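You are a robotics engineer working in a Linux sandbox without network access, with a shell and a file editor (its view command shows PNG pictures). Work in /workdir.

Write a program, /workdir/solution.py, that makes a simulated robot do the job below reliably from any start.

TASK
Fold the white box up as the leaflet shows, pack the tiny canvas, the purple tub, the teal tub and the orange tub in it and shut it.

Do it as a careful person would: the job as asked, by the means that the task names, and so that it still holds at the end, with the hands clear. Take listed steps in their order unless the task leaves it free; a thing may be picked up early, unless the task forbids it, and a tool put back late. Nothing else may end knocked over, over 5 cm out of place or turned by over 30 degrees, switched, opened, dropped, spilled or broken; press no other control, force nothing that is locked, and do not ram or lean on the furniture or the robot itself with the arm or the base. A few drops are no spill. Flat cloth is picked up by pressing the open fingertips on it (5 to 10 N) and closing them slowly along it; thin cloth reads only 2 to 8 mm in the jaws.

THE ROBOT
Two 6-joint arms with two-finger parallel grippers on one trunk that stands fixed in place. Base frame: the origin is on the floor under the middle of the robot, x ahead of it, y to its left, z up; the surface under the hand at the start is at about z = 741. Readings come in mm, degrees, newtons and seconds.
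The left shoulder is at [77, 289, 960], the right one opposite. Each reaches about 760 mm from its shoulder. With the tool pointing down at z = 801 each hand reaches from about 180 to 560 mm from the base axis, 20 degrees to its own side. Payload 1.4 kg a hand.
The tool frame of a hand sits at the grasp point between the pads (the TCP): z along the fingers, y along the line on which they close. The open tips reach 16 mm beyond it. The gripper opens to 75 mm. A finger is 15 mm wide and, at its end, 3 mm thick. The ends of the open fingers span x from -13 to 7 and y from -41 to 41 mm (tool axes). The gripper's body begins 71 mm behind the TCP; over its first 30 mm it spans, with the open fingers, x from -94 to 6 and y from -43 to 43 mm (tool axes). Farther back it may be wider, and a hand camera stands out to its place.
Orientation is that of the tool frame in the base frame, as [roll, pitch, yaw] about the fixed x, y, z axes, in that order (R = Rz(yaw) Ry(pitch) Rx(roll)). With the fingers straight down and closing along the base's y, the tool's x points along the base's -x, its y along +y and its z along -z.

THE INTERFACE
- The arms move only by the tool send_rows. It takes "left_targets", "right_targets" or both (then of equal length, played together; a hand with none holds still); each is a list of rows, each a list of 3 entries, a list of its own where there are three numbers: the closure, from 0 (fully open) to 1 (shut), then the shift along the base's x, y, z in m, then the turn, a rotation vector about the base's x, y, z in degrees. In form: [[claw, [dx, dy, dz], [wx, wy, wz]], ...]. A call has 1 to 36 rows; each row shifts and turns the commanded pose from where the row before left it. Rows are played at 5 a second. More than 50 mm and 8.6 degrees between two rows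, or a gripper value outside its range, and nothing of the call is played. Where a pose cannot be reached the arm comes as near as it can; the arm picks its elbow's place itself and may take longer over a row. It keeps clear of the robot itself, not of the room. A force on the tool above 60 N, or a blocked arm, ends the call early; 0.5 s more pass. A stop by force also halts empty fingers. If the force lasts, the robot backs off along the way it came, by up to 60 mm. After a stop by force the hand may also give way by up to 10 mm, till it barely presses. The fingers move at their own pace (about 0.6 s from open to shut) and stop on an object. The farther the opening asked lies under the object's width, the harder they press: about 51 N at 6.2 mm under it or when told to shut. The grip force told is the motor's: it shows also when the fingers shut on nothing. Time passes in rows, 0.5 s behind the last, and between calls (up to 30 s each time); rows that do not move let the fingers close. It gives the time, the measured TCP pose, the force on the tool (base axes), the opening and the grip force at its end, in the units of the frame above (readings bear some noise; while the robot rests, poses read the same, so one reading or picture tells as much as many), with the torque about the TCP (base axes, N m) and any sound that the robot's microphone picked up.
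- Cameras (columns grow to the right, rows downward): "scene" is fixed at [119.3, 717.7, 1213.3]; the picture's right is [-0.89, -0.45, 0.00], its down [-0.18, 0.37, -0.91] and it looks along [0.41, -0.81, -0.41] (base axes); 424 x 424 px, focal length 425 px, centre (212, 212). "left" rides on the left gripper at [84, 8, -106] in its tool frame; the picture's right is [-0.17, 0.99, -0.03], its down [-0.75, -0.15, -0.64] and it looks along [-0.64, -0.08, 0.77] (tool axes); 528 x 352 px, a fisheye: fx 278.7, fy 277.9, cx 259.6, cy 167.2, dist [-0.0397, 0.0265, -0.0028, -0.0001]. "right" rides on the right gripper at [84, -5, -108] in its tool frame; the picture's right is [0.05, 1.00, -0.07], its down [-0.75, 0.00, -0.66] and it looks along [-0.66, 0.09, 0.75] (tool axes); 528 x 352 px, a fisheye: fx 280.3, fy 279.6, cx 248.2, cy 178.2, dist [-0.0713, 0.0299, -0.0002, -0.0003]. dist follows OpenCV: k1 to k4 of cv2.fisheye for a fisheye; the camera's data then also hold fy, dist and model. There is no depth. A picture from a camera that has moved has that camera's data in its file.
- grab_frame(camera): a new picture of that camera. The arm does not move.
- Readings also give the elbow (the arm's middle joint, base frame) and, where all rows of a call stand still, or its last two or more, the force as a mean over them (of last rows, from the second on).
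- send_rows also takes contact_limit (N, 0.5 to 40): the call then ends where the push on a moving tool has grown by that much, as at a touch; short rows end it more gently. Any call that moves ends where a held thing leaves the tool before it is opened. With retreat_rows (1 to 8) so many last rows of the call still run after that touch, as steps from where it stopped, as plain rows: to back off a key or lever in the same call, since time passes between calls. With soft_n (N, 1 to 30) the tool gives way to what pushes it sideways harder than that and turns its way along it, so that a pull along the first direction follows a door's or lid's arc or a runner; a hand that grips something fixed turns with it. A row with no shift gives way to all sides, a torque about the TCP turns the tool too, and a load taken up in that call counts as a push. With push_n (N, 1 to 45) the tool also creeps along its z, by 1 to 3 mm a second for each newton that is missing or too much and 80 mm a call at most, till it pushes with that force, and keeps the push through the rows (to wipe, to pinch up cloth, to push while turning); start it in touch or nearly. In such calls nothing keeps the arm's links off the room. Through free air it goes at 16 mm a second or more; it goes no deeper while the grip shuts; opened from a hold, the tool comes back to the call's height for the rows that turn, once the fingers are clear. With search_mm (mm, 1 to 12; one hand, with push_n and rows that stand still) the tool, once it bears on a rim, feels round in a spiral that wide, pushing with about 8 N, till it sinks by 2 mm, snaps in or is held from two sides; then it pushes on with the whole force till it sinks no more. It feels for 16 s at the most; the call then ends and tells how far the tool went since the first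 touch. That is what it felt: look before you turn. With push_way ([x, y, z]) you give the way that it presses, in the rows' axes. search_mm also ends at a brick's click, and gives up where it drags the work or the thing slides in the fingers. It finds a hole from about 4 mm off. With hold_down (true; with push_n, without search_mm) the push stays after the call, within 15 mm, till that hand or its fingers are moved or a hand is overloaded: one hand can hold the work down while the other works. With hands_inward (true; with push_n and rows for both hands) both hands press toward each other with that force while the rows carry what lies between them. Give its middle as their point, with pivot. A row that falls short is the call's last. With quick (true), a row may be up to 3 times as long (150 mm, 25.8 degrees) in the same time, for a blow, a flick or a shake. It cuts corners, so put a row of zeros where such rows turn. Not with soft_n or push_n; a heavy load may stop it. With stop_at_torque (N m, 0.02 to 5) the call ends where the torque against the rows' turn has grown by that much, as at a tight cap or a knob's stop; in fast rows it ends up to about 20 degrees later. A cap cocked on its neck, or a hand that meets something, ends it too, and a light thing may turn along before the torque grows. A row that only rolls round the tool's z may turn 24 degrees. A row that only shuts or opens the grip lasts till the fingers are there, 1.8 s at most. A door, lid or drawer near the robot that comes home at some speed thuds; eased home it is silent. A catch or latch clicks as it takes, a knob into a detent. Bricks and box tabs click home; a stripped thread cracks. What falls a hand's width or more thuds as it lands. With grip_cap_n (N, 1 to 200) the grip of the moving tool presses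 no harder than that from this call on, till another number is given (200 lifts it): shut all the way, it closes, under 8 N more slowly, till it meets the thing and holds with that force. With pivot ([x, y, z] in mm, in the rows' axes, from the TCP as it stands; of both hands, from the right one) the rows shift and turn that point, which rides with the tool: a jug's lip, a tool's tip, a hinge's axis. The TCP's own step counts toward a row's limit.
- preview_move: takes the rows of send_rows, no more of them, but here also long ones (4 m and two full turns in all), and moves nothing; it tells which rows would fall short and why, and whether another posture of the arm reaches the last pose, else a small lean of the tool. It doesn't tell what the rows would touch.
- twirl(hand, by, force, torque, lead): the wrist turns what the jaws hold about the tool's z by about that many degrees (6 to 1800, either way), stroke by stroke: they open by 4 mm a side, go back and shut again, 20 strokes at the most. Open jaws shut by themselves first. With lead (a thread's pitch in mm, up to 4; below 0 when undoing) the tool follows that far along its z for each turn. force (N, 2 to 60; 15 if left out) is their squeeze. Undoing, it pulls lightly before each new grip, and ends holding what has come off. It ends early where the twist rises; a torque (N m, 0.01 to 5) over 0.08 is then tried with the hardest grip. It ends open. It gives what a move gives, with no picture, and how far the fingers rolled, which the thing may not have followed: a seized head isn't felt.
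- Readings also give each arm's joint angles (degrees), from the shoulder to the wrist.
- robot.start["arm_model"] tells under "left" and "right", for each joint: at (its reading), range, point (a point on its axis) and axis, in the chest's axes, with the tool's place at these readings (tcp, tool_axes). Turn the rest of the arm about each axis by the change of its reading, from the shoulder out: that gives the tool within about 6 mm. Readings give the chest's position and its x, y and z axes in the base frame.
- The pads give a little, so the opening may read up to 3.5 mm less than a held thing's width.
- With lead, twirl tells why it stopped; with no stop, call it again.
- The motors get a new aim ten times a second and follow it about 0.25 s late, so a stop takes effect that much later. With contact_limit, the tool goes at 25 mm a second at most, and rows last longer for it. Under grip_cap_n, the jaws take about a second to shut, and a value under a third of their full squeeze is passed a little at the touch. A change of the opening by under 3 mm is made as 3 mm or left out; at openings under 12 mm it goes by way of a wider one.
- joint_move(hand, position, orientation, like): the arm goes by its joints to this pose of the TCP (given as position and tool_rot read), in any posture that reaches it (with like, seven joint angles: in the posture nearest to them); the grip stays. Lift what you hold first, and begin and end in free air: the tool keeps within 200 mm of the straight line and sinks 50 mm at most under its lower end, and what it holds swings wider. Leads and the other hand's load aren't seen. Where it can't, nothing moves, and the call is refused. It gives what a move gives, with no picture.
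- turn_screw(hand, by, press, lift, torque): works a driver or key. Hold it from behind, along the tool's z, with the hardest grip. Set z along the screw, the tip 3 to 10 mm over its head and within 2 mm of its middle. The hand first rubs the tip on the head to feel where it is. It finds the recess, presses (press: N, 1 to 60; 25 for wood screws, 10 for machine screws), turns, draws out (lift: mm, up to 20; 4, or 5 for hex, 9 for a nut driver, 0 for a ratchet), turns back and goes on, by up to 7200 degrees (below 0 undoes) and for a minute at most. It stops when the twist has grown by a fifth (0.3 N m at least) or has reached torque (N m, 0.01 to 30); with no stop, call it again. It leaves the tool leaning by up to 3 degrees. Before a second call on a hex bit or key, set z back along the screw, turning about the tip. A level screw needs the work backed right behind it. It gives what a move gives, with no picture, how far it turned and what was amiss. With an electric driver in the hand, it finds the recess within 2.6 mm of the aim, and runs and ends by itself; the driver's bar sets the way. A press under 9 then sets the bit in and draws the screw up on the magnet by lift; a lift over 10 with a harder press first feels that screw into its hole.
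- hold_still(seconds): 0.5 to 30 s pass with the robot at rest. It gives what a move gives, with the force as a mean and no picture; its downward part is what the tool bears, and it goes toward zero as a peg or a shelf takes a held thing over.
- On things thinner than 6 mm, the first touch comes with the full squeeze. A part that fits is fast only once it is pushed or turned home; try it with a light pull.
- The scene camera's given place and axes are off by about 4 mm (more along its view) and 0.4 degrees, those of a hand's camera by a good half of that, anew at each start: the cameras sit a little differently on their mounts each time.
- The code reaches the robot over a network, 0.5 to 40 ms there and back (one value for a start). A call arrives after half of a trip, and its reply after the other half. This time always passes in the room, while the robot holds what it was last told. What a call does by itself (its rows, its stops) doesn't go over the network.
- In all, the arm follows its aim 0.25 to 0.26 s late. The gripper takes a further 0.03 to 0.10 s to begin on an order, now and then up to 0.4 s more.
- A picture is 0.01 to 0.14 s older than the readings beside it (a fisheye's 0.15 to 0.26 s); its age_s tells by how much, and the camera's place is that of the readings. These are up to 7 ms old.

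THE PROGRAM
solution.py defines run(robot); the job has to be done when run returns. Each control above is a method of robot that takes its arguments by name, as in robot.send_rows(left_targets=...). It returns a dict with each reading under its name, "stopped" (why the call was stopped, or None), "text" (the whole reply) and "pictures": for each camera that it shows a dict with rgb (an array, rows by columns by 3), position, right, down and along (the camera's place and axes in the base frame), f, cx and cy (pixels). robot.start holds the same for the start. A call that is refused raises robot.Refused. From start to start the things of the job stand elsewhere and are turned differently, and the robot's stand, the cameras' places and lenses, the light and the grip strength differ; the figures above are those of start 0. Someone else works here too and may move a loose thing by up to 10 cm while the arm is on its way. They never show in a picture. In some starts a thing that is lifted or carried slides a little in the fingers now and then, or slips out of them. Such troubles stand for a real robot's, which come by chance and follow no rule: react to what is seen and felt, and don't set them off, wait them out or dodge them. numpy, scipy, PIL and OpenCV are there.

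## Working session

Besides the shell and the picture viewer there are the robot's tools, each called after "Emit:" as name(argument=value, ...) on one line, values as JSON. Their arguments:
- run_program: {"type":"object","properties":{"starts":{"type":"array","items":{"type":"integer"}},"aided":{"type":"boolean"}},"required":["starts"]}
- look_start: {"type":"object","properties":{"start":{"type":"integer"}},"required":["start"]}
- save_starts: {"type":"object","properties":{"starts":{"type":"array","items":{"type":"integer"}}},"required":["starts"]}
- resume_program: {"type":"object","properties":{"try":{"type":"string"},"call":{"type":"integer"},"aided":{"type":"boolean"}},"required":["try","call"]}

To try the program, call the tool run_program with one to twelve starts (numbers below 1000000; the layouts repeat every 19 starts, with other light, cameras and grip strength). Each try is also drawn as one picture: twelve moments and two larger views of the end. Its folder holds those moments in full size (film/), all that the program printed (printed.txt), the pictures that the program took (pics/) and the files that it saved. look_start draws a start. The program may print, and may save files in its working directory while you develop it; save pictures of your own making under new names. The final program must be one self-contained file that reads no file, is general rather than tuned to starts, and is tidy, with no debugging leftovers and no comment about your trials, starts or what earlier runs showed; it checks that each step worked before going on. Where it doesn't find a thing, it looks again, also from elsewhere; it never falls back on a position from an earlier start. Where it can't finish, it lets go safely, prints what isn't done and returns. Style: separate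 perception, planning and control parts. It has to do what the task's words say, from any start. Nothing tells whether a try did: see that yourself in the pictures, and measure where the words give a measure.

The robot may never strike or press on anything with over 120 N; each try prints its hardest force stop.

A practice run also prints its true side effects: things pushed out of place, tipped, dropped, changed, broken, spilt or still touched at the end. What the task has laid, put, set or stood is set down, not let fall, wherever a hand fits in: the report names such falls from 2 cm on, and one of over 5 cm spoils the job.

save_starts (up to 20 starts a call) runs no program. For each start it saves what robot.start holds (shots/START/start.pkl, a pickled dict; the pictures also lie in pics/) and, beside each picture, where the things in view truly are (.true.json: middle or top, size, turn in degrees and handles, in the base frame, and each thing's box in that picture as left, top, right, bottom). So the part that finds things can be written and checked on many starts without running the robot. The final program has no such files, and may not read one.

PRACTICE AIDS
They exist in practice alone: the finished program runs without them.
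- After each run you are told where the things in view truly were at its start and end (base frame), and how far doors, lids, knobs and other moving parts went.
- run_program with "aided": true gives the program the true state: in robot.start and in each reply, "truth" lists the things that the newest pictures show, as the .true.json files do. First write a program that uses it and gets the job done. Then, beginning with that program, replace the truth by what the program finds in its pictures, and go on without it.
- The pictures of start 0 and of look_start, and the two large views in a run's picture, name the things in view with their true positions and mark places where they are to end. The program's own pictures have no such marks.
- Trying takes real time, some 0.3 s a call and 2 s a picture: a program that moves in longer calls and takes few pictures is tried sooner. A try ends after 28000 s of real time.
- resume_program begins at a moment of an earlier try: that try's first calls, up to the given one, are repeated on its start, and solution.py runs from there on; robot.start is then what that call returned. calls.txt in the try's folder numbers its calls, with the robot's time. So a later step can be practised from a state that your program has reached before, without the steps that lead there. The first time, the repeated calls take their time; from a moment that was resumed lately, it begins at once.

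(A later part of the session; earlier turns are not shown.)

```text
truly, at the start (base frame, mm): white box middle [393.0, 187.0, 742.0], turned -146.0 degrees; tiny canvas middle [573.0, -70.0, 751.0], turned -168.0 degrees; white box inside top [393.0, 186.0, 743.0], turned -146.0 degrees; purple tub middle [585.0, 173.0, 756.0], turned -88.0 degrees; teal tub middle [567.0, -187.0, 755.0], turned 27.0 degrees; orange tub middle [576.0, 95.0, 757.0], turned 100.0 degrees; white box right side middle [300.0, 124.0, 742.0], turned to -0.0 degrees (shut 90.0, open 0.0); white box front wall middle [333.0, 274.0, 742.0], turned to -0.0 degrees (shut 90.0, open 0.0); white box right front ear middle [240.0, 212.0, 742.0], turned to -0.0 degrees (shut 90.0, open 0.0); white box back wall middle [452.0, 100.0, 742.0], turned to -0.0 degrees (shut 90.0, open 0.0); white box wall top middle [317.0, 298.0, 742.0], turned to -0.0 degrees (shut 90.0, open 0.0); white box right back ear middle [360.0, 37.0, 742.0], turned to 0.0 degrees (shut 90.0, open 0.0); white box inner wall middle [301.0, 321.0, 742.0], turned to -0.0 degrees (shut 90.0, open 0.0); white box left side middle [485.0, 250.0, 742.0], turned to -0.0 degrees (shut 90.0, open 0.0); white box left front ear middle [425.0, 338.0, 742.0], turned to 0.0 degrees (shut 90.0, open 0.0); white box left back ear middle [544.0, 163.0, 742.0], turned to -0.0 degrees (shut 90.0, open 0.0)
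truly, at the end (base frame, mm): white box middle [393.0, 187.0, 742.0], turned -146.0 degrees; tiny canvas middle [573.0, -70.0, 751.0], turned -168.0 degrees; white box inside top [393.0, 186.0, 743.0], turned -146.0 degrees; purple tub middle [585.0, 173.0, 756.0], turned -88.0 degrees; teal tub middle [567.0, -187.0, 755.0], turned 27.0 degrees; orange tub middle [576.0, 95.0, 757.0], turned 100.0 degrees; white box left front ear middle [425.0, 338.0, 742.0], turned to 0.0 degrees (shut 90.0, open 0.0); white box wall top middle [317.0, 298.0, 742.0], turned to -0.0 degrees (shut 90.0, open 0.0); white box front wall middle [333.0, 274.0, 742.0], turned to -0.0 degrees (shut 90.0, open 0.0); white box inner wall middle [301.0, 321.0, 742.0], turned to -0.0 degrees (shut 90.0, open 0.0); white box left side middle [485.0, 250.0, 742.0], turned to -0.0 degrees (shut 90.0, open 0.0); white box right front ear middle [240.0, 212.0, 742.0], turned to -0.0 degrees (shut 90.0, open 0.0); white box right side middle [300.0, 124.0, 742.0], turned to -0.0 degrees (shut 90.0, open 0.0); white box left back ear middle [544.0, 163.0, 742.0], turned to -0.0 degrees (shut 90.0, open 0.0); white box back wall middle [452.0, 100.0, 742.0], turned to -0.0 degrees (shut 90.0, open 0.0); white box right lid wing middle [427.0, -46.0, 742.0], turned to 0.0 degrees (shut 90.0, open 0.0)
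truly, parts that move: white box right side turns from 90 (shut) to 0 (open) degrees: -0 at the start, -0 to -0 on the way, -0 at the end; white box front wall turns from 90 (shut) to 0 (open) degrees: -0 at the start, -0 to -0 on the way, -0 at the end; white box right front ear turns from 90 (shut) to 0 (open) degrees: -0 at the start, -0 to -0 on the way, -0 at the end; white box back wall turns from 90 (shut) to 0 (open) degrees: -0 at the start, -0 to -0 on the way, -0 at the end; white box wall top turns from 90 (shut) to 0 (open) degrees: -0 at the start, -0 to -0 on the way, -0 at the end; white box right back ear turns from 90 (shut) to 0 (open) degrees: 0 at the start, 0 to 0 on the way, 0 at the end; white box inner wall turns from 90 (shut) to 0 (open) degrees: -0 at the start, -0 to -0 on the way, -0 at the end; white box left side turns from 90 (shut) to 0 (open) degrees: -0 at the start, -0 to -0 on the way, -0 at the end

start 5: the program ran to its end; ended at 41 s after 21 calls; force stops 0; side effects: none; picture: runs/054_start5/film.png
truly, at the start (base frame, mm): white box middle [395.0, 99.0, 734.0], turned -165.0 degrees; tiny canvas middle [591.0, -111.0, 743.0], turned -126.0 degrees; white box inside top [395.0, 97.0, 735.0], turned -165.0 degrees; purple tub middle [626.0, 175.0, 749.0], turned 56.0 degrees; teal tub middle [604.0, 59.0, 749.0], turned 13.0 degrees; orange tub middle [513.0, 269.0, 749.0], turned -127.0 degrees; white box right front ear middle [259.0, 173.0, 734.0], turned to -0.0 degrees (shut 90.0, open 0.0); white box front wall middle [368.0, 201.0, 734.0], turned to -0.0 degrees (shut 90.0, open 0.0); white box wall top middle [360.0, 228.0, 734.0], turned to -0.0 degrees (shut 90.0, open 0.0); white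 box right side middle [286.0, 70.0, 734.0], turned to -0.0 degrees (shut 90.0, open 0.0); white box inner wall middle [353.0, 255.0, 734.0], turned to -0.0 degrees (shut 90.0, open 0.0); white box left front ear middle [475.0, 230.0, 734.0], turned to -0.0 degrees (shut 90.0, open 0.0); white box right back ear middle [314.0, -32.0, 734.0], turned to 0.0 degrees (shut 90.0, open 0.0); square post middle [371.0, -757.0, 742.0], turned 93.0 degrees; white box left side middle [503.0, 128.0, 734.0], turned to 0.0 degrees (shut 90.0, open 0.0); white box back wall middle [422.0, -3.0, 734.0], turned to -0.0 degrees (shut 90.0, open 0.0)
truly, at the end (base frame, mm): white box middle [395.0, 99.0, 734.0], turned -165.0 degrees; tiny canvas middle [591.0, -111.0, 743.0], turned -126.0 degrees; white box inside top [395.0, 97.0, 735.0], turned -165.0 degrees; purple tub middle [626.0, 175.0, 749.0], turned 56.0 degrees; teal tub middle [604.0, 59.0, 749.0], turned 13.0 degrees; orange tub middle [513.0, 269.0, 749.0], turned -127.0 degrees; white box inner wall middle [353.0, 255.0, 734.0], turned to -0.0 degrees (shut 90.0, open 0.0); white box wall top middle [360.0, 228.0, 734.0], turned to -0.0 degrees (shut 90.0, open 0.0); white box left front ear middle [475.0, 230.0, 734.0], turned to -0.0 degrees (shut 90.0, open 0.0); white box front wall middle [368.0, 201.0, 734.0], turned to -0.0 degrees (shut 90.0, open 0.0); white box lid flap middle [474.0, -197.0, 734.0], turned to 0.0 degrees (shut 90.0, open 0.0); white box right lid wing middle [350.0, -132.0, 734.0], turned to 0.0 degrees (shut 90.0, open 0.0); white box right front ear middle [259.0, 173.0, 734.0], turned to -0.0 degrees (shut 90.0, open 0.0); white box left side middle [503.0, 128.0, 734.0], turned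 to 0.0 degrees (shut 90.0, open 0.0); white box lid middle [448.0, -102.0, 734.0], turned to -0.0 degrees (shut 90.0, open 0.0); white box left lid wing middle [549.0, -79.0, 734.0], turned to -0.0 degrees (shut 90.0, open 0.0)
truly, parts that move: white box right front ear turns from 90 (shut) to 0 (open) degrees: -0 at the start, -0 to -0 on the way, -0 at the end; white box front wall turns from 90 (shut) to 0 (open) degrees: -0 at the start, -0 to -0 on the way, -0 at the end; white box wall top turns from 90 (shut) to 0 (open) degrees: -0 at the start, -0 to -0 on the way, -0 at the end; white box right side turns from 90 (shut) to 0 (open) degrees: -0 at the start, -0 to -0 on the way, -0 at the end; white box inner wall turns from 90 (shut) to 0 (open) degrees: -0 at the start, -0 to -0 on the way, -0 at the end; white box left front ear turns from 90 (shut) to 0 (open) degrees: -0 at the start, -0 to -0 on the way, -0 at the end; white box right back ear turns from 90 (shut) to 0 (open) degrees: 0 at the start, 0 to 0 on the way, 0 at the end; white box left side turns from 90 (shut) to 0 (open) degrees: 0 at the start, 0 to 0 on the way, 0 at the end

start 7: the program ran to its end; ended at 35 s after 18 calls; force stops 0; side effects: none; picture: runs/054_start7/film.png
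truly, at the start (base frame, mm): white box middle [257.0, -149.0, 743.0], turned 143.0 degrees; tiny canvas middle [497.0, -185.0, 751.0], turned 129.0 degrees; white box inside top [257.0, -150.0, 744.0], turned 143.0 degrees; purple tub middle [473.0, 0.0, 756.0], turned -131.0 degrees; teal tub middle [590.0, 111.0, 756.0], turned -110.0 degrees; orange tub middle [528.0, 29.0, 756.0], turned -56.0 degrees; white box inner wall middle [355.0, -20.0, 743.0], turned to -0.0 degrees (shut 90.0, open 0.0); white box right front ear middle [233.0, 3.0, 743.0], turned to -0.0 degrees (shut 90.0, open 0.0); white box wall top middle [338.0, -42.0, 743.0], turned to -0.0 degrees (shut 90.0, open 0.0); white box left side middle [347.0, -217.0, 743.0], turned to -0.0 degrees (shut 90.0, open 0.0); white box front wall middle [321.0, -65.0, 743.0], turned to -0.0 degrees (shut 90.0, open 0.0); white box left back ear middle [283.0, -300.0, 743.0], turned to 0.0 degrees (shut 90.0, open 0.0); white box back wall middle [194.0, -234.0, 743.0], turned to -0.0 degrees (shut 90.0, open 0.0); white box left front ear middle [411.0, -132.0, 743.0], turned to -0.0 degrees (shut 90.0, open 0.0); white box right side middle [168.0, -82.0, 743.0], turned to -0.0 degrees (shut 90.0, open 0.0); white box left lid wing middle [212.0, -380.0, 743.0], turned to 0.0 degrees (shut 90.0, open 0.0)
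truly, at the end (base frame, mm): white box middle [257.0, -149.0, 743.0], turned 143.0 degrees; tiny canvas middle [497.0, -185.0, 751.0], turned 129.0 degrees; white box inside top [257.0, -150.0, 744.0], turned 143.0 degrees; purple tub middle [473.0, 0.0, 756.0], turned -131.0 degrees; teal tub middle [590.0, 111.0, 756.0], turned -110.0 degrees; orange tub middle [528.0, 29.0, 756.0], turned -56.0 degrees; white box left back ear middle [283.0, -300.0, 743.0], turned to 0.0 degrees (shut 90.0, open 0.0); white box left side middle [347.0, -217.0, 743.0], turned to -0.0 degrees (shut 90.0, open 0.0); white box left lid wing middle [212.0, -380.0, 743.0], turned to 0.0 degrees (shut 90.0, open 0.0); white box back wall middle [194.0, -234.0, 743.0], turned to -0.0 degrees (shut 90.0, open 0.0); white box left front ear middle [411.0, -132.0, 743.0], turned to -0.0 degrees (shut 90.0, open 0.0); white box lid middle [132.0, -315.0, 743.0], turned to -0.0 degrees (shut 90.0, open 0.0); leaflet middle [675.0, -235.0, 874.0], turned -102.0 degrees; white box front wall middle [321.0, -65.0, 743.0], turned to -0.0 degrees (shut 90.0, open 0.0); white box wall top middle [338.0, -42.0, 743.0], turned to -0.0 degrees (shut 90.0, open 0.0); white box inner wall middle [355.0, -20.0, 743.0], turned to -0.0 degrees (shut 90.0, open 0.0)
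truly, parts that move: white box inner wall turns from 90 (shut) to 0 (open) degrees: -0 at the start, -0 to -0 on the way, -0 at the end; white box right front ear turns from 90 (shut) to 0 (open) degrees: -0 at the start, -0 to -0 on the way, -0 at the end; white box wall top turns from 90 (shut) to 0 (open) degrees: -0 at the start, -0 to -0 on the way, -0 at the end; white box left side turns from 90 (shut) to 0 (open) degrees: -0 at the start, -0 to -0 on the way, -0 at the end; white box front wall turns from 90 (shut) to 0 (open) degrees: -0 at the start, -0 to -0 on the way, -0 at the end; white box left back ear turns from 90 (shut) to 0 (open) degrees: 0 at the start, 0 to 0 on the way, 0 at the end; white box back wall turns from 90 (shut) to 0 (open) degrees: -0 at the start, -0 to -0 on the way, -0 at the end; white box left front ear turns from 90 (shut) to 0 (open) degrees: -0 at the start, -0 to -0 on the way, -0 at the end

start 9: the program ran to its end; ended at 40 s after 21 calls; force stops 0; side effects: none; picture: runs/054_start9/film.png
truly, at the start (base frame, mm): white box middle [419.0, 12.0, 746.0], turned 170.0 degrees; tiny canvas middle [665.0, -50.0, 753.0], turned -134.0 degrees; white box inside top [419.0, 11.0, 747.0], turned 170.0 degrees; purple tub middle [759.0, 263.0, 759.0], turned 113.0 degrees; teal tub middle [639.0, 116.0, 759.0], turned -141.0 degrees; orange tub middle [629.0, 188.0, 759.0], turned 175.0 degrees; white box right front ear middle [328.0, 136.0, 746.0], turned to -0.0 degrees (shut 90.0, open 0.0); white box inner wall middle [447.0, 172.0, 746.0], turned to -0.0 degrees (shut 90.0, open 0.0); white box wall top middle [443.0, 144.0, 746.0], turned to -0.0 degrees (shut 90.0, open 0.0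); white box front wall middle [438.0, 116.0, 746.0], turned to -0.0 degrees (shut 90.0, open 0.0); white box right back ear middle [291.0, -72.0, 746.0], turned to 0.0 degrees (shut 90.0, open 0.0); white box right side middle [309.0, 31.0, 746.0], turned to -0.0 degrees (shut 90.0, open 0.0); white box right lid wing middle [282.0, -179.0, 746.0], turned to 0.0 degrees (shut 90.0, open 0.0); white box back wall middle [401.0, -92.0, 746.0], turned to -0.0 degrees (shut 90.0, open 0.0); white box left front ear middle [548.0, 98.0, 746.0], turned to -0.0 degrees (shut 90.0, open 0.0); white box lid middle [384.0, -193.0, 746.0], turned to -0.0 degrees (shut 90.0, open 0.0)
truly, at the end (base frame, mm): white box middle [419.0, 12.0, 746.0], turned 170.0 degrees; tiny canvas middle [665.0, -50.0, 753.0], turned -134.0 degrees; white box inside top [419.0, 11.0, 747.0], turned 170.0 degrees; purple tub middle [759.0, 263.0, 759.0], turned 113.0 degrees; teal tub middle [639.0, 116.0, 759.0], turned -141.0 degrees; orange tub middle [629.0, 188.0, 759.0], turned 175.0 degrees; white box lid flap middle [367.0, -289.0, 746.0], turned to 0.0 degrees (shut 90.0, open 0.0); white box left lid wing middle [485.0, -214.0, 746.0], turned to 0.0 degrees (shut 90.0, open 0.0); white box lid middle [384.0, -193.0, 746.0], turned to -0.0 degrees (shut 90.0, open 0.0); white box inner wall middle [447.0, 172.0, 746.0], turned to -0.0 degrees (shut 90.0, open 0.0); white box right lid wing middle [282.0, -179.0, 746.0], turned to 0.0 degrees (shut 90.0, open 0.0); white box wall top middle [443.0, 144.0, 746.0], turned to -0.0 degrees (shut 90.0, open 0.0); white box right front ear middle [328.0, 136.0, 746.0], turned to -0.0 degrees (shut 90.0, open 0.0); white box front wall middle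 [438.0, 116.0, 746.0], turned to -0.0 degrees (shut 90.0, open 0.0); white box back wall middle [401.0, -92.0, 746.0], turned to -0.0 degrees (shut 90.0, open 0.0); white box left back ear middle [511.0, -111.0, 746.0], turned to 0.0 degrees (shut 90.0, open 0.0)
truly, parts that move: white box right front ear turns from 90 (shut) to 0 (open) degrees: -0 at the start, -0 to -0 on the way, -0 at the end; white box inner wall turns from 90 (shut) to 0 (open) degrees: -0 at the start, -0 to -0 on the way, -0 at the end; white box wall top turns from 90 (shut) to 0 (open) degrees: -0 at the start, -0 to -0 on the way, -0 at the end; white box front wall turns from 90 (shut) to 0 (open) degrees: -0 at the start, -0 to -0 on the way, -0 at the end; white box right back ear turns from 90 (shut) to 0 (open) degrees: 0 at the start, 0 to 0 on the way, 0 at the end; white box right side turns from 90 (shut) to 0 (open) degrees: -0 at the start, -0 to -0 on the way, -0 at the end; white box right lid wing turns from 90 (shut) to 0 (open) degrees: 0 at the start, 0 to 0 on the way, 0 at the end; white box back wall turns from 90 (shut) to 0 (open) degrees: -0 at the start, -0 to -0 on the way, -0 at the end

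start 10: the program ran to its end; ended at 40 s after 21 calls; force stops 0; side effects: none; picture: runs/054_start10/film.png
truly, at the start (base frame, mm): white box middle [406.0, 57.0, 734.0], turned 169.0 degrees; tiny canvas middle [622.0, -292.0, 742.0], turned -85.0 degrees; white box inside top [406.0, 56.0, 735.0], turned 169.0 degrees; purple tub middle [734.0, 182.0, 747.0], turned 44.0 degrees; teal tub middle [651.0, -168.0, 747.0], turned -59.0 degrees; orange tub middle [608.0, -65.0, 747.0], turned 19.0 degrees; white box right lid wing middle [264.0, -130.0, 734.0], turned to 0.0 degrees (shut 90.0, open 0.0); white box lid middle [366.0, -147.0, 734.0], turned to 0.0 degrees (shut 90.0, open 0.0); white box right front ear middle [318.0, 183.0, 734.0], turned to -0.0 degrees (shut 90.0, open 0.0); white box lid flap middle [347.0, -243.0, 734.0], turned to 0.0 degrees (shut 90.0, open 0.0); white box right side middle [297.0, 79.0, 734.0], turned to -0.0 degrees (shut 90.0, open 0.0); white box right back ear middle [276.0, -24.0, 734.0], turned to 0.0 degrees (shut 90.0, open 0.0); white box back wall middle [386.0, -47.0, 734.0], turned to -0.0 degrees (shut 90.0, open 0.0); white box front wall middle [427.0, 161.0, 734.0], turned to -0.0 degrees (shut 90.0, open 0.0); white box wall top middle [433.0, 189.0, 734.0], turned to -0.0 degrees (shut 90.0, open 0.0); white box left lid wing middle [466.0, -170.0, 734.0], turned to 0.0 degrees (shut 90.0, open 0.0)
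truly, at the end (base frame, mm): white box middle [406.0, 57.0, 734.0], turned 169.0 degrees; tiny canvas middle [622.0, -292.0, 742.0], turned -85.0 degrees; white box inside top [406.0, 56.0, 735.0], turned 169.0 degrees; purple tub middle [734.0, 182.0, 747.0], turned 44.0 degrees; teal tub middle [651.0, -168.0, 747.0], turned -59.0 degrees; orange tub middle [608.0, -65.0, 747.0], turned 19.0 degrees; white box lid flap middle [347.0, -243.0, 734.0], turned to 0.0 degrees (shut 90.0, open 0.0); white box inner wall middle [438.0, 216.0, 734.0], turned to -0.0 degrees (shut 90.0, open 0.0); white box wall top middle [433.0, 189.0, 734.0], turned to -0.0 degrees (shut 90.0, open 0.0); white box right front ear middle [318.0, 183.0, 734.0], turned to -0.0 degrees (shut 90.0, open 0.0); white box front wall middle [427.0, 161.0, 734.0], turned to -0.0 degrees (shut 90.0, open 0.0); white box left lid wing middle [466.0, -170.0, 734.0], turned to 0.0 degrees (shut 90.0, open 0.0); white box lid middle [366.0, -147.0, 734.0], turned to 0.0 degrees (shut 90.0, open 0.0); white box left front ear middle [537.0, 140.0, 734.0], turned to -0.0 degrees (shut 90.0, open 0.0); white box right lid wing middle [264.0, -130.0, 734.0], turned to 0.0 degrees (shut 90.0, open 0.0); white box right side middle [297.0, 79.0, 734.0], turned to -0.0 degrees (shut 90.0, open 0.0)
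truly, parts that move: white box right lid wing turns from 90 (shut) to 0 (open) degrees: 0 at the start, 0 to 0 on the way, 0 at the end; white box lid turns from 90 (shut) to 0 (open) degrees: 0 at the start, 0 to 0 on the way, 0 at the end; white box right front ear turns from 90 (shut) to 0 (open) degrees: -0 at the start, -0 to -0 on the way, -0 at the end; white box lid flap turns from 90 (shut) to 0 (open) degrees: 0 at the start, 0 to 0 on the way, 0 at the end; white box right side turns from 90 (shut) to 0 (open) degrees: -0 at the start, -0 to -0 on the way, -0 at the end; white box right back ear turns from 90 (shut) to 0 (open) degrees: 0 at the start, 0 to 0 on the way, 0 at the end; white box back wall turns from 90 (shut) to 0 (open) degrees: -0 at the start, -0 to -0 on the way, -0 at the end; white box front wall turns from 90 (shut) to 0 (open) degrees: -0 at the start, -0 to -0 on the way, -0 at the end

start 13: the program ran to its end; ended at 42 s after 21 calls; force stops 0; side effects: none; picture: runs/054_start13/film.png
truly, at the start (base frame, mm): white box middle [336.0, -132.0, 738.0], turned 169.0 degrees; tiny canvas middle [482.0, -311.0, 746.0], turned 100.0 degrees; white box inside top [336.0, -133.0, 739.0], turned 169.0 degrees; purple tub middle [513.0, -143.0, 752.0], turned -162.0 degrees; teal tub middle [426.0, 111.0, 752.0], turned 161.0 degrees; orange tub middle [538.0, -57.0, 752.0], turned 62.0 degrees; white box back wall middle [316.0, -236.0, 738.0], turned to -0.0 degrees (shut 90.0, open 0.0); white box lid middle [297.0, -336.0, 738.0], turned to 0.0 degrees (shut 90.0, open 0.0); white box right back ear middle [207.0, -214.0, 738.0], turned to 0.0 degrees (shut 90.0, open 0.0); white box right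 lid wing middle [195.0, -320.0, 738.0], turned to 0.0 degrees (shut 90.0, open 0.0); white box left back ear middle [426.0, -256.0, 738.0], turned to 0.0 degrees (shut 90.0, open 0.0); white box left lid wing middle [397.0, -359.0, 738.0], turned to 0.0 degrees (shut 90.0, open 0.0); white box right side middle [226.0, -111.0, 738.0], turned to -0.0 degrees (shut 90.0, open 0.0); white box lid flap middle [278.0, -432.0, 738.0], turned to 0.0 degrees (shut 90.0, open 0.0); white box left side middle [446.0, -153.0, 738.0], turned to -0.0 degrees (shut 90.0, open 0.0); white box front wall middle [356.0, -28.0, 738.0], turned to -0.0 degrees (shut 90.0, open 0.0)
truly, at the end (base frame, mm): white box middle [336.0, -132.0, 738.0], turned 169.0 degrees; tiny canvas middle [482.0, -311.0, 746.0], turned 100.0 degrees; white box inside top [336.0, -133.0, 739.0], turned 169.0 degrees; purple tub middle [513.0, -143.0, 752.0], turned -162.0 degrees; teal tub middle [426.0, 111.0, 752.0], turned 161.0 degrees; orange tub middle [538.0, -57.0, 752.0], turned 62.0 degrees; white box left lid wing middle [397.0, -359.0, 738.0], turned to 0.0 degrees (shut 90.0, open 0.0); white box lid flap middle [278.0, -432.0, 738.0], turned to 0.0 degrees (shut 90.0, open 0.0); white box lid middle [297.0, -336.0, 738.0], turned to 0.0 degrees (shut 90.0, open 0.0); white box left back ear middle [426.0, -256.0, 738.0], turned to 0.0 degrees (shut 90.0, open 0.0); white box back wall middle [316.0, -236.0, 738.0], turned to -0.0 degrees (shut 90.0, open 0.0); white box right lid wing middle [195.0, -320.0, 738.0], turned to 0.0 degrees (shut 90.0, open 0.0); white box left side middle [446.0, -153.0, 738.0], turned to -0.0 degrees (shut 90.0, open 0.0); white box right back ear middle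 [207.0, -214.0, 738.0], turned to 0.0 degrees (shut 90.0, open 0.0); leaflet middle [690.0, -202.0, 870.0], turned -98.0 degrees; white box right side middle [226.0, -111.0, 738.0], turned to -0.0 degrees (shut 90.0, open 0.0)
truly, parts that move: white box back wall turns from 90 (shut) to 0 (open) degrees: -0 at the start, -0 to -0 on the way, -0 at the end; white box lid turns from 90 (shut) to 0 (open) degrees: 0 at the start, 0 to 0 on the way, 0 at the end; white box right back ear turns from 90 (shut) to 0 (open) degrees: 0 at the start, 0 to 0 on the way, 0 at the end; white box right lid wing turns from 90 (shut) to 0 (open) degrees: 0 at the start, 0 to 0 on the way, 0 at the end; white box left back ear turns from 90 (shut) to 0 (open) degrees: 0 at the start, 0 to 0 on the way, 0 at the end; white box left lid wing turns from 90 (shut) to 0 (open) degrees: 0 at the start, 0 to 0 on the way, 0 at the end; white box right side turns from 90 (shut) to 0 (open) degrees: -0 at the start, -0 to -0 on the way, -0 at the end; white box lid flap turns from 90 (shut) to 0 (open) degrees: 0 at the start, 0 to 0 on the way, 0 at the end

start 15: the program ran to its end; ended at 39 s after 21 calls; force stops 0; side effects: none; picture: runs/054_start15/film.png
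truly, at the start (base frame, mm): white box middle [472.0, 23.0, 744.0], turned 175.0 degrees; tiny canvas middle [656.0, 30.0, 752.0], turned -28.0 degrees; white box inside top [472.0, 22.0, 745.0], turned 175.0 degrees; purple tub middle [658.0, -52.0, 758.0], turned 112.0 degrees; teal tub middle [659.0, -138.0, 758.0], turned -110.0 degrees; orange tub middle [662.0, 207.0, 758.0], turned -11.0 degrees; white box right front ear middle [370.0, 138.0, 744.0], turned to -0.0 degrees (shut 90.0, open 0.0); white box right back ear middle [352.0, -73.0, 744.0], turned to 0.0 degrees (shut 90.0, open 0.0); white box right lid wing middle [352.0, -179.0, 744.0], turned to 0.0 degrees (shut 90.0, open 0.0); white box right side middle [360.0, 32.0, 744.0], turned to -0.0 degrees (shut 90.0, open 0.0); white box lid middle [455.0, -184.0, 744.0], turned to 0.0 degrees (shut 90.0, open 0.0); white box back wall middle [463.0, -83.0, 744.0], turned to -0.0 degrees (shut 90.0, open 0.0); white box front wall middle [481.0, 128.0, 744.0], turned to -0.0 degrees (shut 90.0, open 0.0); white box wall top middle [483.0, 156.0, 744.0], turned to -0.0 degrees (shut 90.0, open 0.0); white box inner wall middle [486.0, 184.0, 744.0], turned to -0.0 degrees (shut 90.0, open 0.0); white box lid flap middle [447.0, -282.0, 744.0], turned to 0.0 degrees (shut 90.0, open 0.0)
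truly, at the end (base frame, mm): white box middle [472.0, 23.0, 744.0], turned 175.0 degrees; tiny canvas middle [656.0, 30.0, 752.0], turned -28.0 degrees; white box inside top [472.0, 22.0, 745.0], turned 175.0 degrees; purple tub middle [658.0, -52.0, 758.0], turned 112.0 degrees; teal tub middle [659.0, -138.0, 758.0], turned -110.0 degrees; orange tub middle [662.0, 207.0, 758.0], turned -11.0 degrees; white box lid flap middle [447.0, -282.0, 744.0], turned to 0.0 degrees (shut 90.0, open 0.0); white box lid middle [455.0, -184.0, 744.0], turned to 0.0 degrees (shut 90.0, open 0.0); white box right lid wing middle [352.0, -179.0, 744.0], turned to 0.0 degrees (shut 90.0, open 0.0); white box inner wall middle [486.0, 184.0, 744.0], turned to -0.0 degrees (shut 90.0, open 0.0); white box wall top middle [483.0, 156.0, 744.0], turned to -0.0 degrees (shut 90.0, open 0.0); white box left lid wing middle [557.0, -196.0, 744.0], turned to 0.0 degrees (shut 90.0, open 0.0); white box right front ear middle [370.0, 138.0, 744.0], turned to -0.0 degrees (shut 90.0, open 0.0); white box front wall middle [481.0, 128.0, 744.0], turned to -0.0 degrees (shut 90.0, open 0.0); square post middle [292.0, -732.0, 753.0], turned 80.0 degrees; white box back wall middle [463.0, -83.0, 744.0], turned to -0.0 degrees (shut 90.0, open 0.0)
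truly, parts that move: white box right front ear turns from 90 (shut) to 0 (open) degrees: -0 at the start, -0 to -0 on the way, -0 at the end; white box right back ear turns from 90 (shut) to 0 (open) degrees: 0 at the start, 0 to 0 on the way, 0 at the end; white box right lid wing turns from 90 (shut) to 0 (open) degrees: 0 at the start, 0 to 0 on the way, 0 at the end; white box right side turns from 90 (shut) to 0 (open) degrees: -0 at the start, -0 to -0 on the way, -0 at the end; white box lid turns from 90 (shut) to 0 (open) degrees: 0 at the start, 0 to 0 on the way, 0 at the end; white box back wall turns from 90 (shut) to 0 (open) degrees: -0 at the start, -0 to -0 on the way, -0 at the end; white box front wall turns from 90 (shut) to 0 (open) degrees: -0 at the start, -0 to -0 on the way, -0 at the end; white box wall top turns from 90 (shut) to 0 (open) degrees: -0 at the start, -0 to -0 on the way, -0 at the end

start 16: the program ran to its end; ended at 40 s after 21 calls; force stops 0; side effects: none; picture: runs/054_start16/film.png
truly, at the start (base frame, mm): white box middle [272.0, 103.0, 744.0], turned 180.0 degrees; tiny canvas middle [488.0, -49.0, 751.0], turned 84.0 degrees; white box inside top [272.0, 102.0, 745.0], turned 180.0 degrees; purple tub middle [498.0, 31.0, 758.0], turned -117.0 degrees; teal tub middle [476.0, 125.0, 758.0], turned -47.0 degrees; orange tub middle [506.0, -223.0, 758.0], turned 93.0 degrees; white box left front ear middle [385.0, 209.0, 744.0], turned to -0.0 degrees (shut 90.0, open 0.0); white box front wall middle [273.0, 209.0, 744.0], turned to -0.0 degrees (shut 90.0, open 0.0); white box wall top middle [273.0, 237.0, 744.0], turned to -0.0 degrees (shut 90.0, open 0.0); white box inner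 wall middle [273.0, 265.0, 744.0], turned to -0.0 degrees (shut 90.0, open 0.0); white box lid middle [271.0, -105.0, 744.0], turned to 0.0 degrees (shut 90.0, open 0.0); white box left side middle [384.0, 102.0, 744.0], turned to -0.0 degrees (shut 90.0, open 0.0); white box left lid wing middle [374.0, -109.0, 744.0], turned to 0.0 degrees (shut 90.0, open 0.0); white box lid flap middle [270.0, -203.0, 744.0], turned to 0.0 degrees (shut 90.0, open 0.0); white box back wall middle [272.0, -3.0, 744.0], turned to -0.0 degrees (shut 90.0, open 0.0); white box left back ear middle [383.0, -3.0, 744.0], turned to 0.0 degrees (shut 90.0, open 0.0)
truly, at the end (base frame, mm): white box middle [272.0, 103.0, 744.0], turned 180.0 degrees; tiny canvas middle [488.0, -49.0, 751.0], turned 84.0 degrees; white box inside top [272.0, 102.0, 745.0], turned 180.0 degrees; purple tub middle [498.0, 31.0, 758.0], turned -117.0 degrees; teal tub middle [476.0, 125.0, 758.0], turned -47.0 degrees; orange tub middle [506.0, -223.0, 758.0], turned 93.0 degrees; white box inner wall middle [273.0, 265.0, 744.0], turned to -0.0 degrees (shut 90.0, open 0.0); white box left front ear middle [385.0, 209.0, 744.0], turned to -0.0 degrees (shut 90.0, open 0.0); white box wall top middle [273.0, 237.0, 744.0], turned to -0.0 degrees (shut 90.0, open 0.0); white box front wall middle [273.0, 209.0, 744.0], turned to -0.0 degrees (shut 90.0, open 0.0); white box lid flap middle [270.0, -203.0, 744.0], turned to 0.0 degrees (shut 90.0, open 0.0); white box left lid wing middle [374.0, -109.0, 744.0], turned to 0.0 degrees (shut 90.0, open 0.0); white box left side middle [384.0, 102.0, 744.0], turned to -0.0 degrees (shut 90.0, open 0.0); white box right front ear middle [161.0, 210.0, 744.0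], turned to -0.0 degrees (shut 90.0, open 0.0); white box lid middle [271.0, -105.0, 744.0], turned to 0.0 degrees (shut 90.0, open 0.0); white box right lid wing middle [168.0, -108.0, 744.0], turned to 0.0 degrees (shut 90.0, open 0.0)
truly, parts that move: white box left front ear turns from 90 (shut) to 0 (open) degrees: -0 at the start, -0 to -0 on the way, -0 at the end; white box front wall turns from 90 (shut) to 0 (open) degrees: -0 at the start, -0 to -0 on the way, -0 at the end; white box wall top turns from 90 (shut) to 0 (open) degrees: -0 at the start, -0 to -0 on the way, -0 at the end; white box inner wall turns from 90 (shut) to 0 (open) degrees: -0 at the start, -0 to -0 on the way, -0 at the end; white box lid turns from 90 (shut) to 0 (open) degrees: 0 at the start, 0 to 0 on the way, 0 at the end; white box left side turns from 90 (shut) to 0 (open) degrees: -0 at the start, -0 to -0 on the way, -0 at the end; white box left lid wing turns from 90 (shut) to 0 (open) degrees: 0 at the start, 0 to 0 on the way, 0 at the end; white box lid flap turns from 90 (shut) to 0 (open) degrees: 0 at the start, 0 to 0 on the way, 0 at the end

start 17: the program ran to its end; ended at 40 s after 21 calls; force stops 0; side effects: none; picture: runs/054_start17/film.png
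truly, at the start (base frame, mm): white box middle [394.0, 122.0, 738.0], turned -168.0 degrees; tiny canvas middle [579.0, -180.0, 745.0], turned -136.0 degrees; white box inside top [394.0, 121.0, 739.0], turned -168.0 degrees; purple tub middle [600.0, -79.0, 752.0], turned 132.0 degrees; teal tub middle [607.0, 5.0, 752.0], turned 87.0 degrees; orange tub middle [616.0, 168.0, 752.0], turned -83.0 degrees; white box front wall middle [371.0, 225.0, 738.0], turned to -0.0 degrees (shut 90.0, open 0.0); white box right side middle [284.0, 98.0, 738.0], turned to -0.0 degrees (shut 90.0, open 0.0); white box wall top middle [365.0, 253.0, 738.0], turned to -0.0 degrees (shut 90.0, open 0.0); white box right front ear middle [262.0, 202.0, 738.0], turned to -0.0 degrees (shut 90.0, open 0.0); white box inner wall middle [359.0, 280.0, 738.0], turned to -0.0 degrees (shut 90.0, open 0.0); white box left side middle [503.0, 146.0, 738.0], turned to -0.0 degrees (shut 90.0, open 0.0); white box back wall middle [416.0, 19.0, 738.0], turned to -0.0 degrees (shut 90.0, open 0.0); white box left front ear middle [480.0, 250.0, 738.0], turned to -0.0 degrees (shut 90.0, open 0.0); white box right back ear middle [307.0, -4.0, 738.0], turned to 0.0 degrees (shut 90.0, open 0.0); white box left back ear middle [525.0, 43.0, 738.0], turned to 0.0 degrees (shut 90.0, open 0.0)
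truly, at the end (base frame, mm): white box middle [394.0, 122.0, 738.0], turned -168.0 degrees; tiny canvas middle [579.0, -180.0, 745.0], turned -136.0 degrees; white box inside top [394.0, 121.0, 739.0], turned -168.0 degrees; purple tub middle [600.0, -79.0, 752.0], turned 132.0 degrees; teal tub middle [607.0, 5.0, 752.0], turned 87.0 degrees; orange tub middle [616.0, 168.0, 752.0], turned -83.0 degrees; white box inner wall middle [359.0, 280.0, 738.0], turned to -0.0 degrees (shut 90.0, open 0.0); white box wall top middle [365.0, 253.0, 738.0], turned to -0.0 degrees (shut 90.0, open 0.0); white box left front ear middle [480.0, 250.0, 738.0], turned to -0.0 degrees (shut 90.0, open 0.0); white box front wall middle [371.0, 225.0, 738.0], turned to -0.0 degrees (shut 90.0, open 0.0); white box lid flap middle [458.0, -177.0, 738.0], turned to 0.0 degrees (shut 90.0, open 0.0); white box right front ear middle [262.0, 202.0, 738.0], turned to -0.0 degrees (shut 90.0, open 0.0); white box left side middle [503.0, 146.0, 738.0], turned to -0.0 degrees (shut 90.0, open 0.0); white box right lid wing middle [338.0, -107.0, 738.0], turned to 0.0 degrees (shut 90.0, open 0.0); white box lid middle [437.0, -81.0, 738.0], turned to 0.0 degrees (shut 90.0, open 0.0); white box right side middle [284.0, 98.0, 738.0], turned to -0.0 degrees (shut 90.0, open 0.0)
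truly, parts that move: white box front wall turns from 90 (shut) to 0 (open) degrees: -0 at the start, -0 to -0 on the way, -0 at the end; white box right side turns from 90 (shut) to 0 (open) degrees: -0 at the start, -0 to -0 on the way, -0 at the end; white box wall top turns from 90 (shut) to 0 (open) degrees: -0 at the start, -0 to -0 on the way, -0 at the end; white box right front ear turns from 90 (shut) to 0 (open) degrees: -0 at the start, -0 to -0 on the way, -0 at the end; white box inner wall turns from 90 (shut) to 0 (open) degrees: -0 at the start, -0 to -0 on the way, -0 at the end; white box left side turns from 90 (shut) to 0 (open) degrees: -0 at the start, -0 to -0 on the way, -0 at the end; white box back wall turns from 90 (shut) to 0 (open) degrees: -0 at the start, -0 to -0 on the way, -0 at the end; white box left front ear turns from 90 (shut) to 0 (open) degrees: -0 at the start, -0 to -0 on the way, -0 at the end
```

```bash
cd /workdir; tail -qn 3 runs/054_*/log.txt; du -sh runs/054_start0
```

```text
    raise Trouble(f'there is no free way for the {hand} hand')
<run_path>.Trouble: there is no free way for the left hand

    raise Trouble(f'there is no free way for the {hand} hand')
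<run_path>.Trouble: there is no free way for the left hand

[ 2.8  1.7 -0.7] 0.17286194217582818 13 [4, 4] 43.874390840530396
[ 9.1  7.9 -2.7] 0.3086852947843166 10 [2, 5] 50.95206880569458
[ 6.6  1.6 -0.2] 0.14713475519227792 14 [4, 5] 40.40679574012756
[-3.1  0.8 -0.8] -0.16945145814914392 12 [5, 5] 38.614872455596924
[2.2 1.8 0.2] 0.07289744805172838 13 [5, 3] 44.49763488769531
[-10.7  -3.7  -0.1] -0.28632018652725755 13 [4, 4] 41.05198645591736
    raise Trouble(f'there is no free way for the {hand} hand')
<run_path>.Trouble: there is no free way for the left hand

[-5.1 -2.3 -1.5] -0.19356120617172579 12 [4, 3] 47.200337171554565
    raise Trouble(f'there is no free way for the {hand} hand')
<run_path>.Trouble: there is no free way for the right hand

[-0.6  1.2 -2.1] 0.12947196623528967 13 [5, 5] 45.74958920478821
13M	runs/054_start0
```

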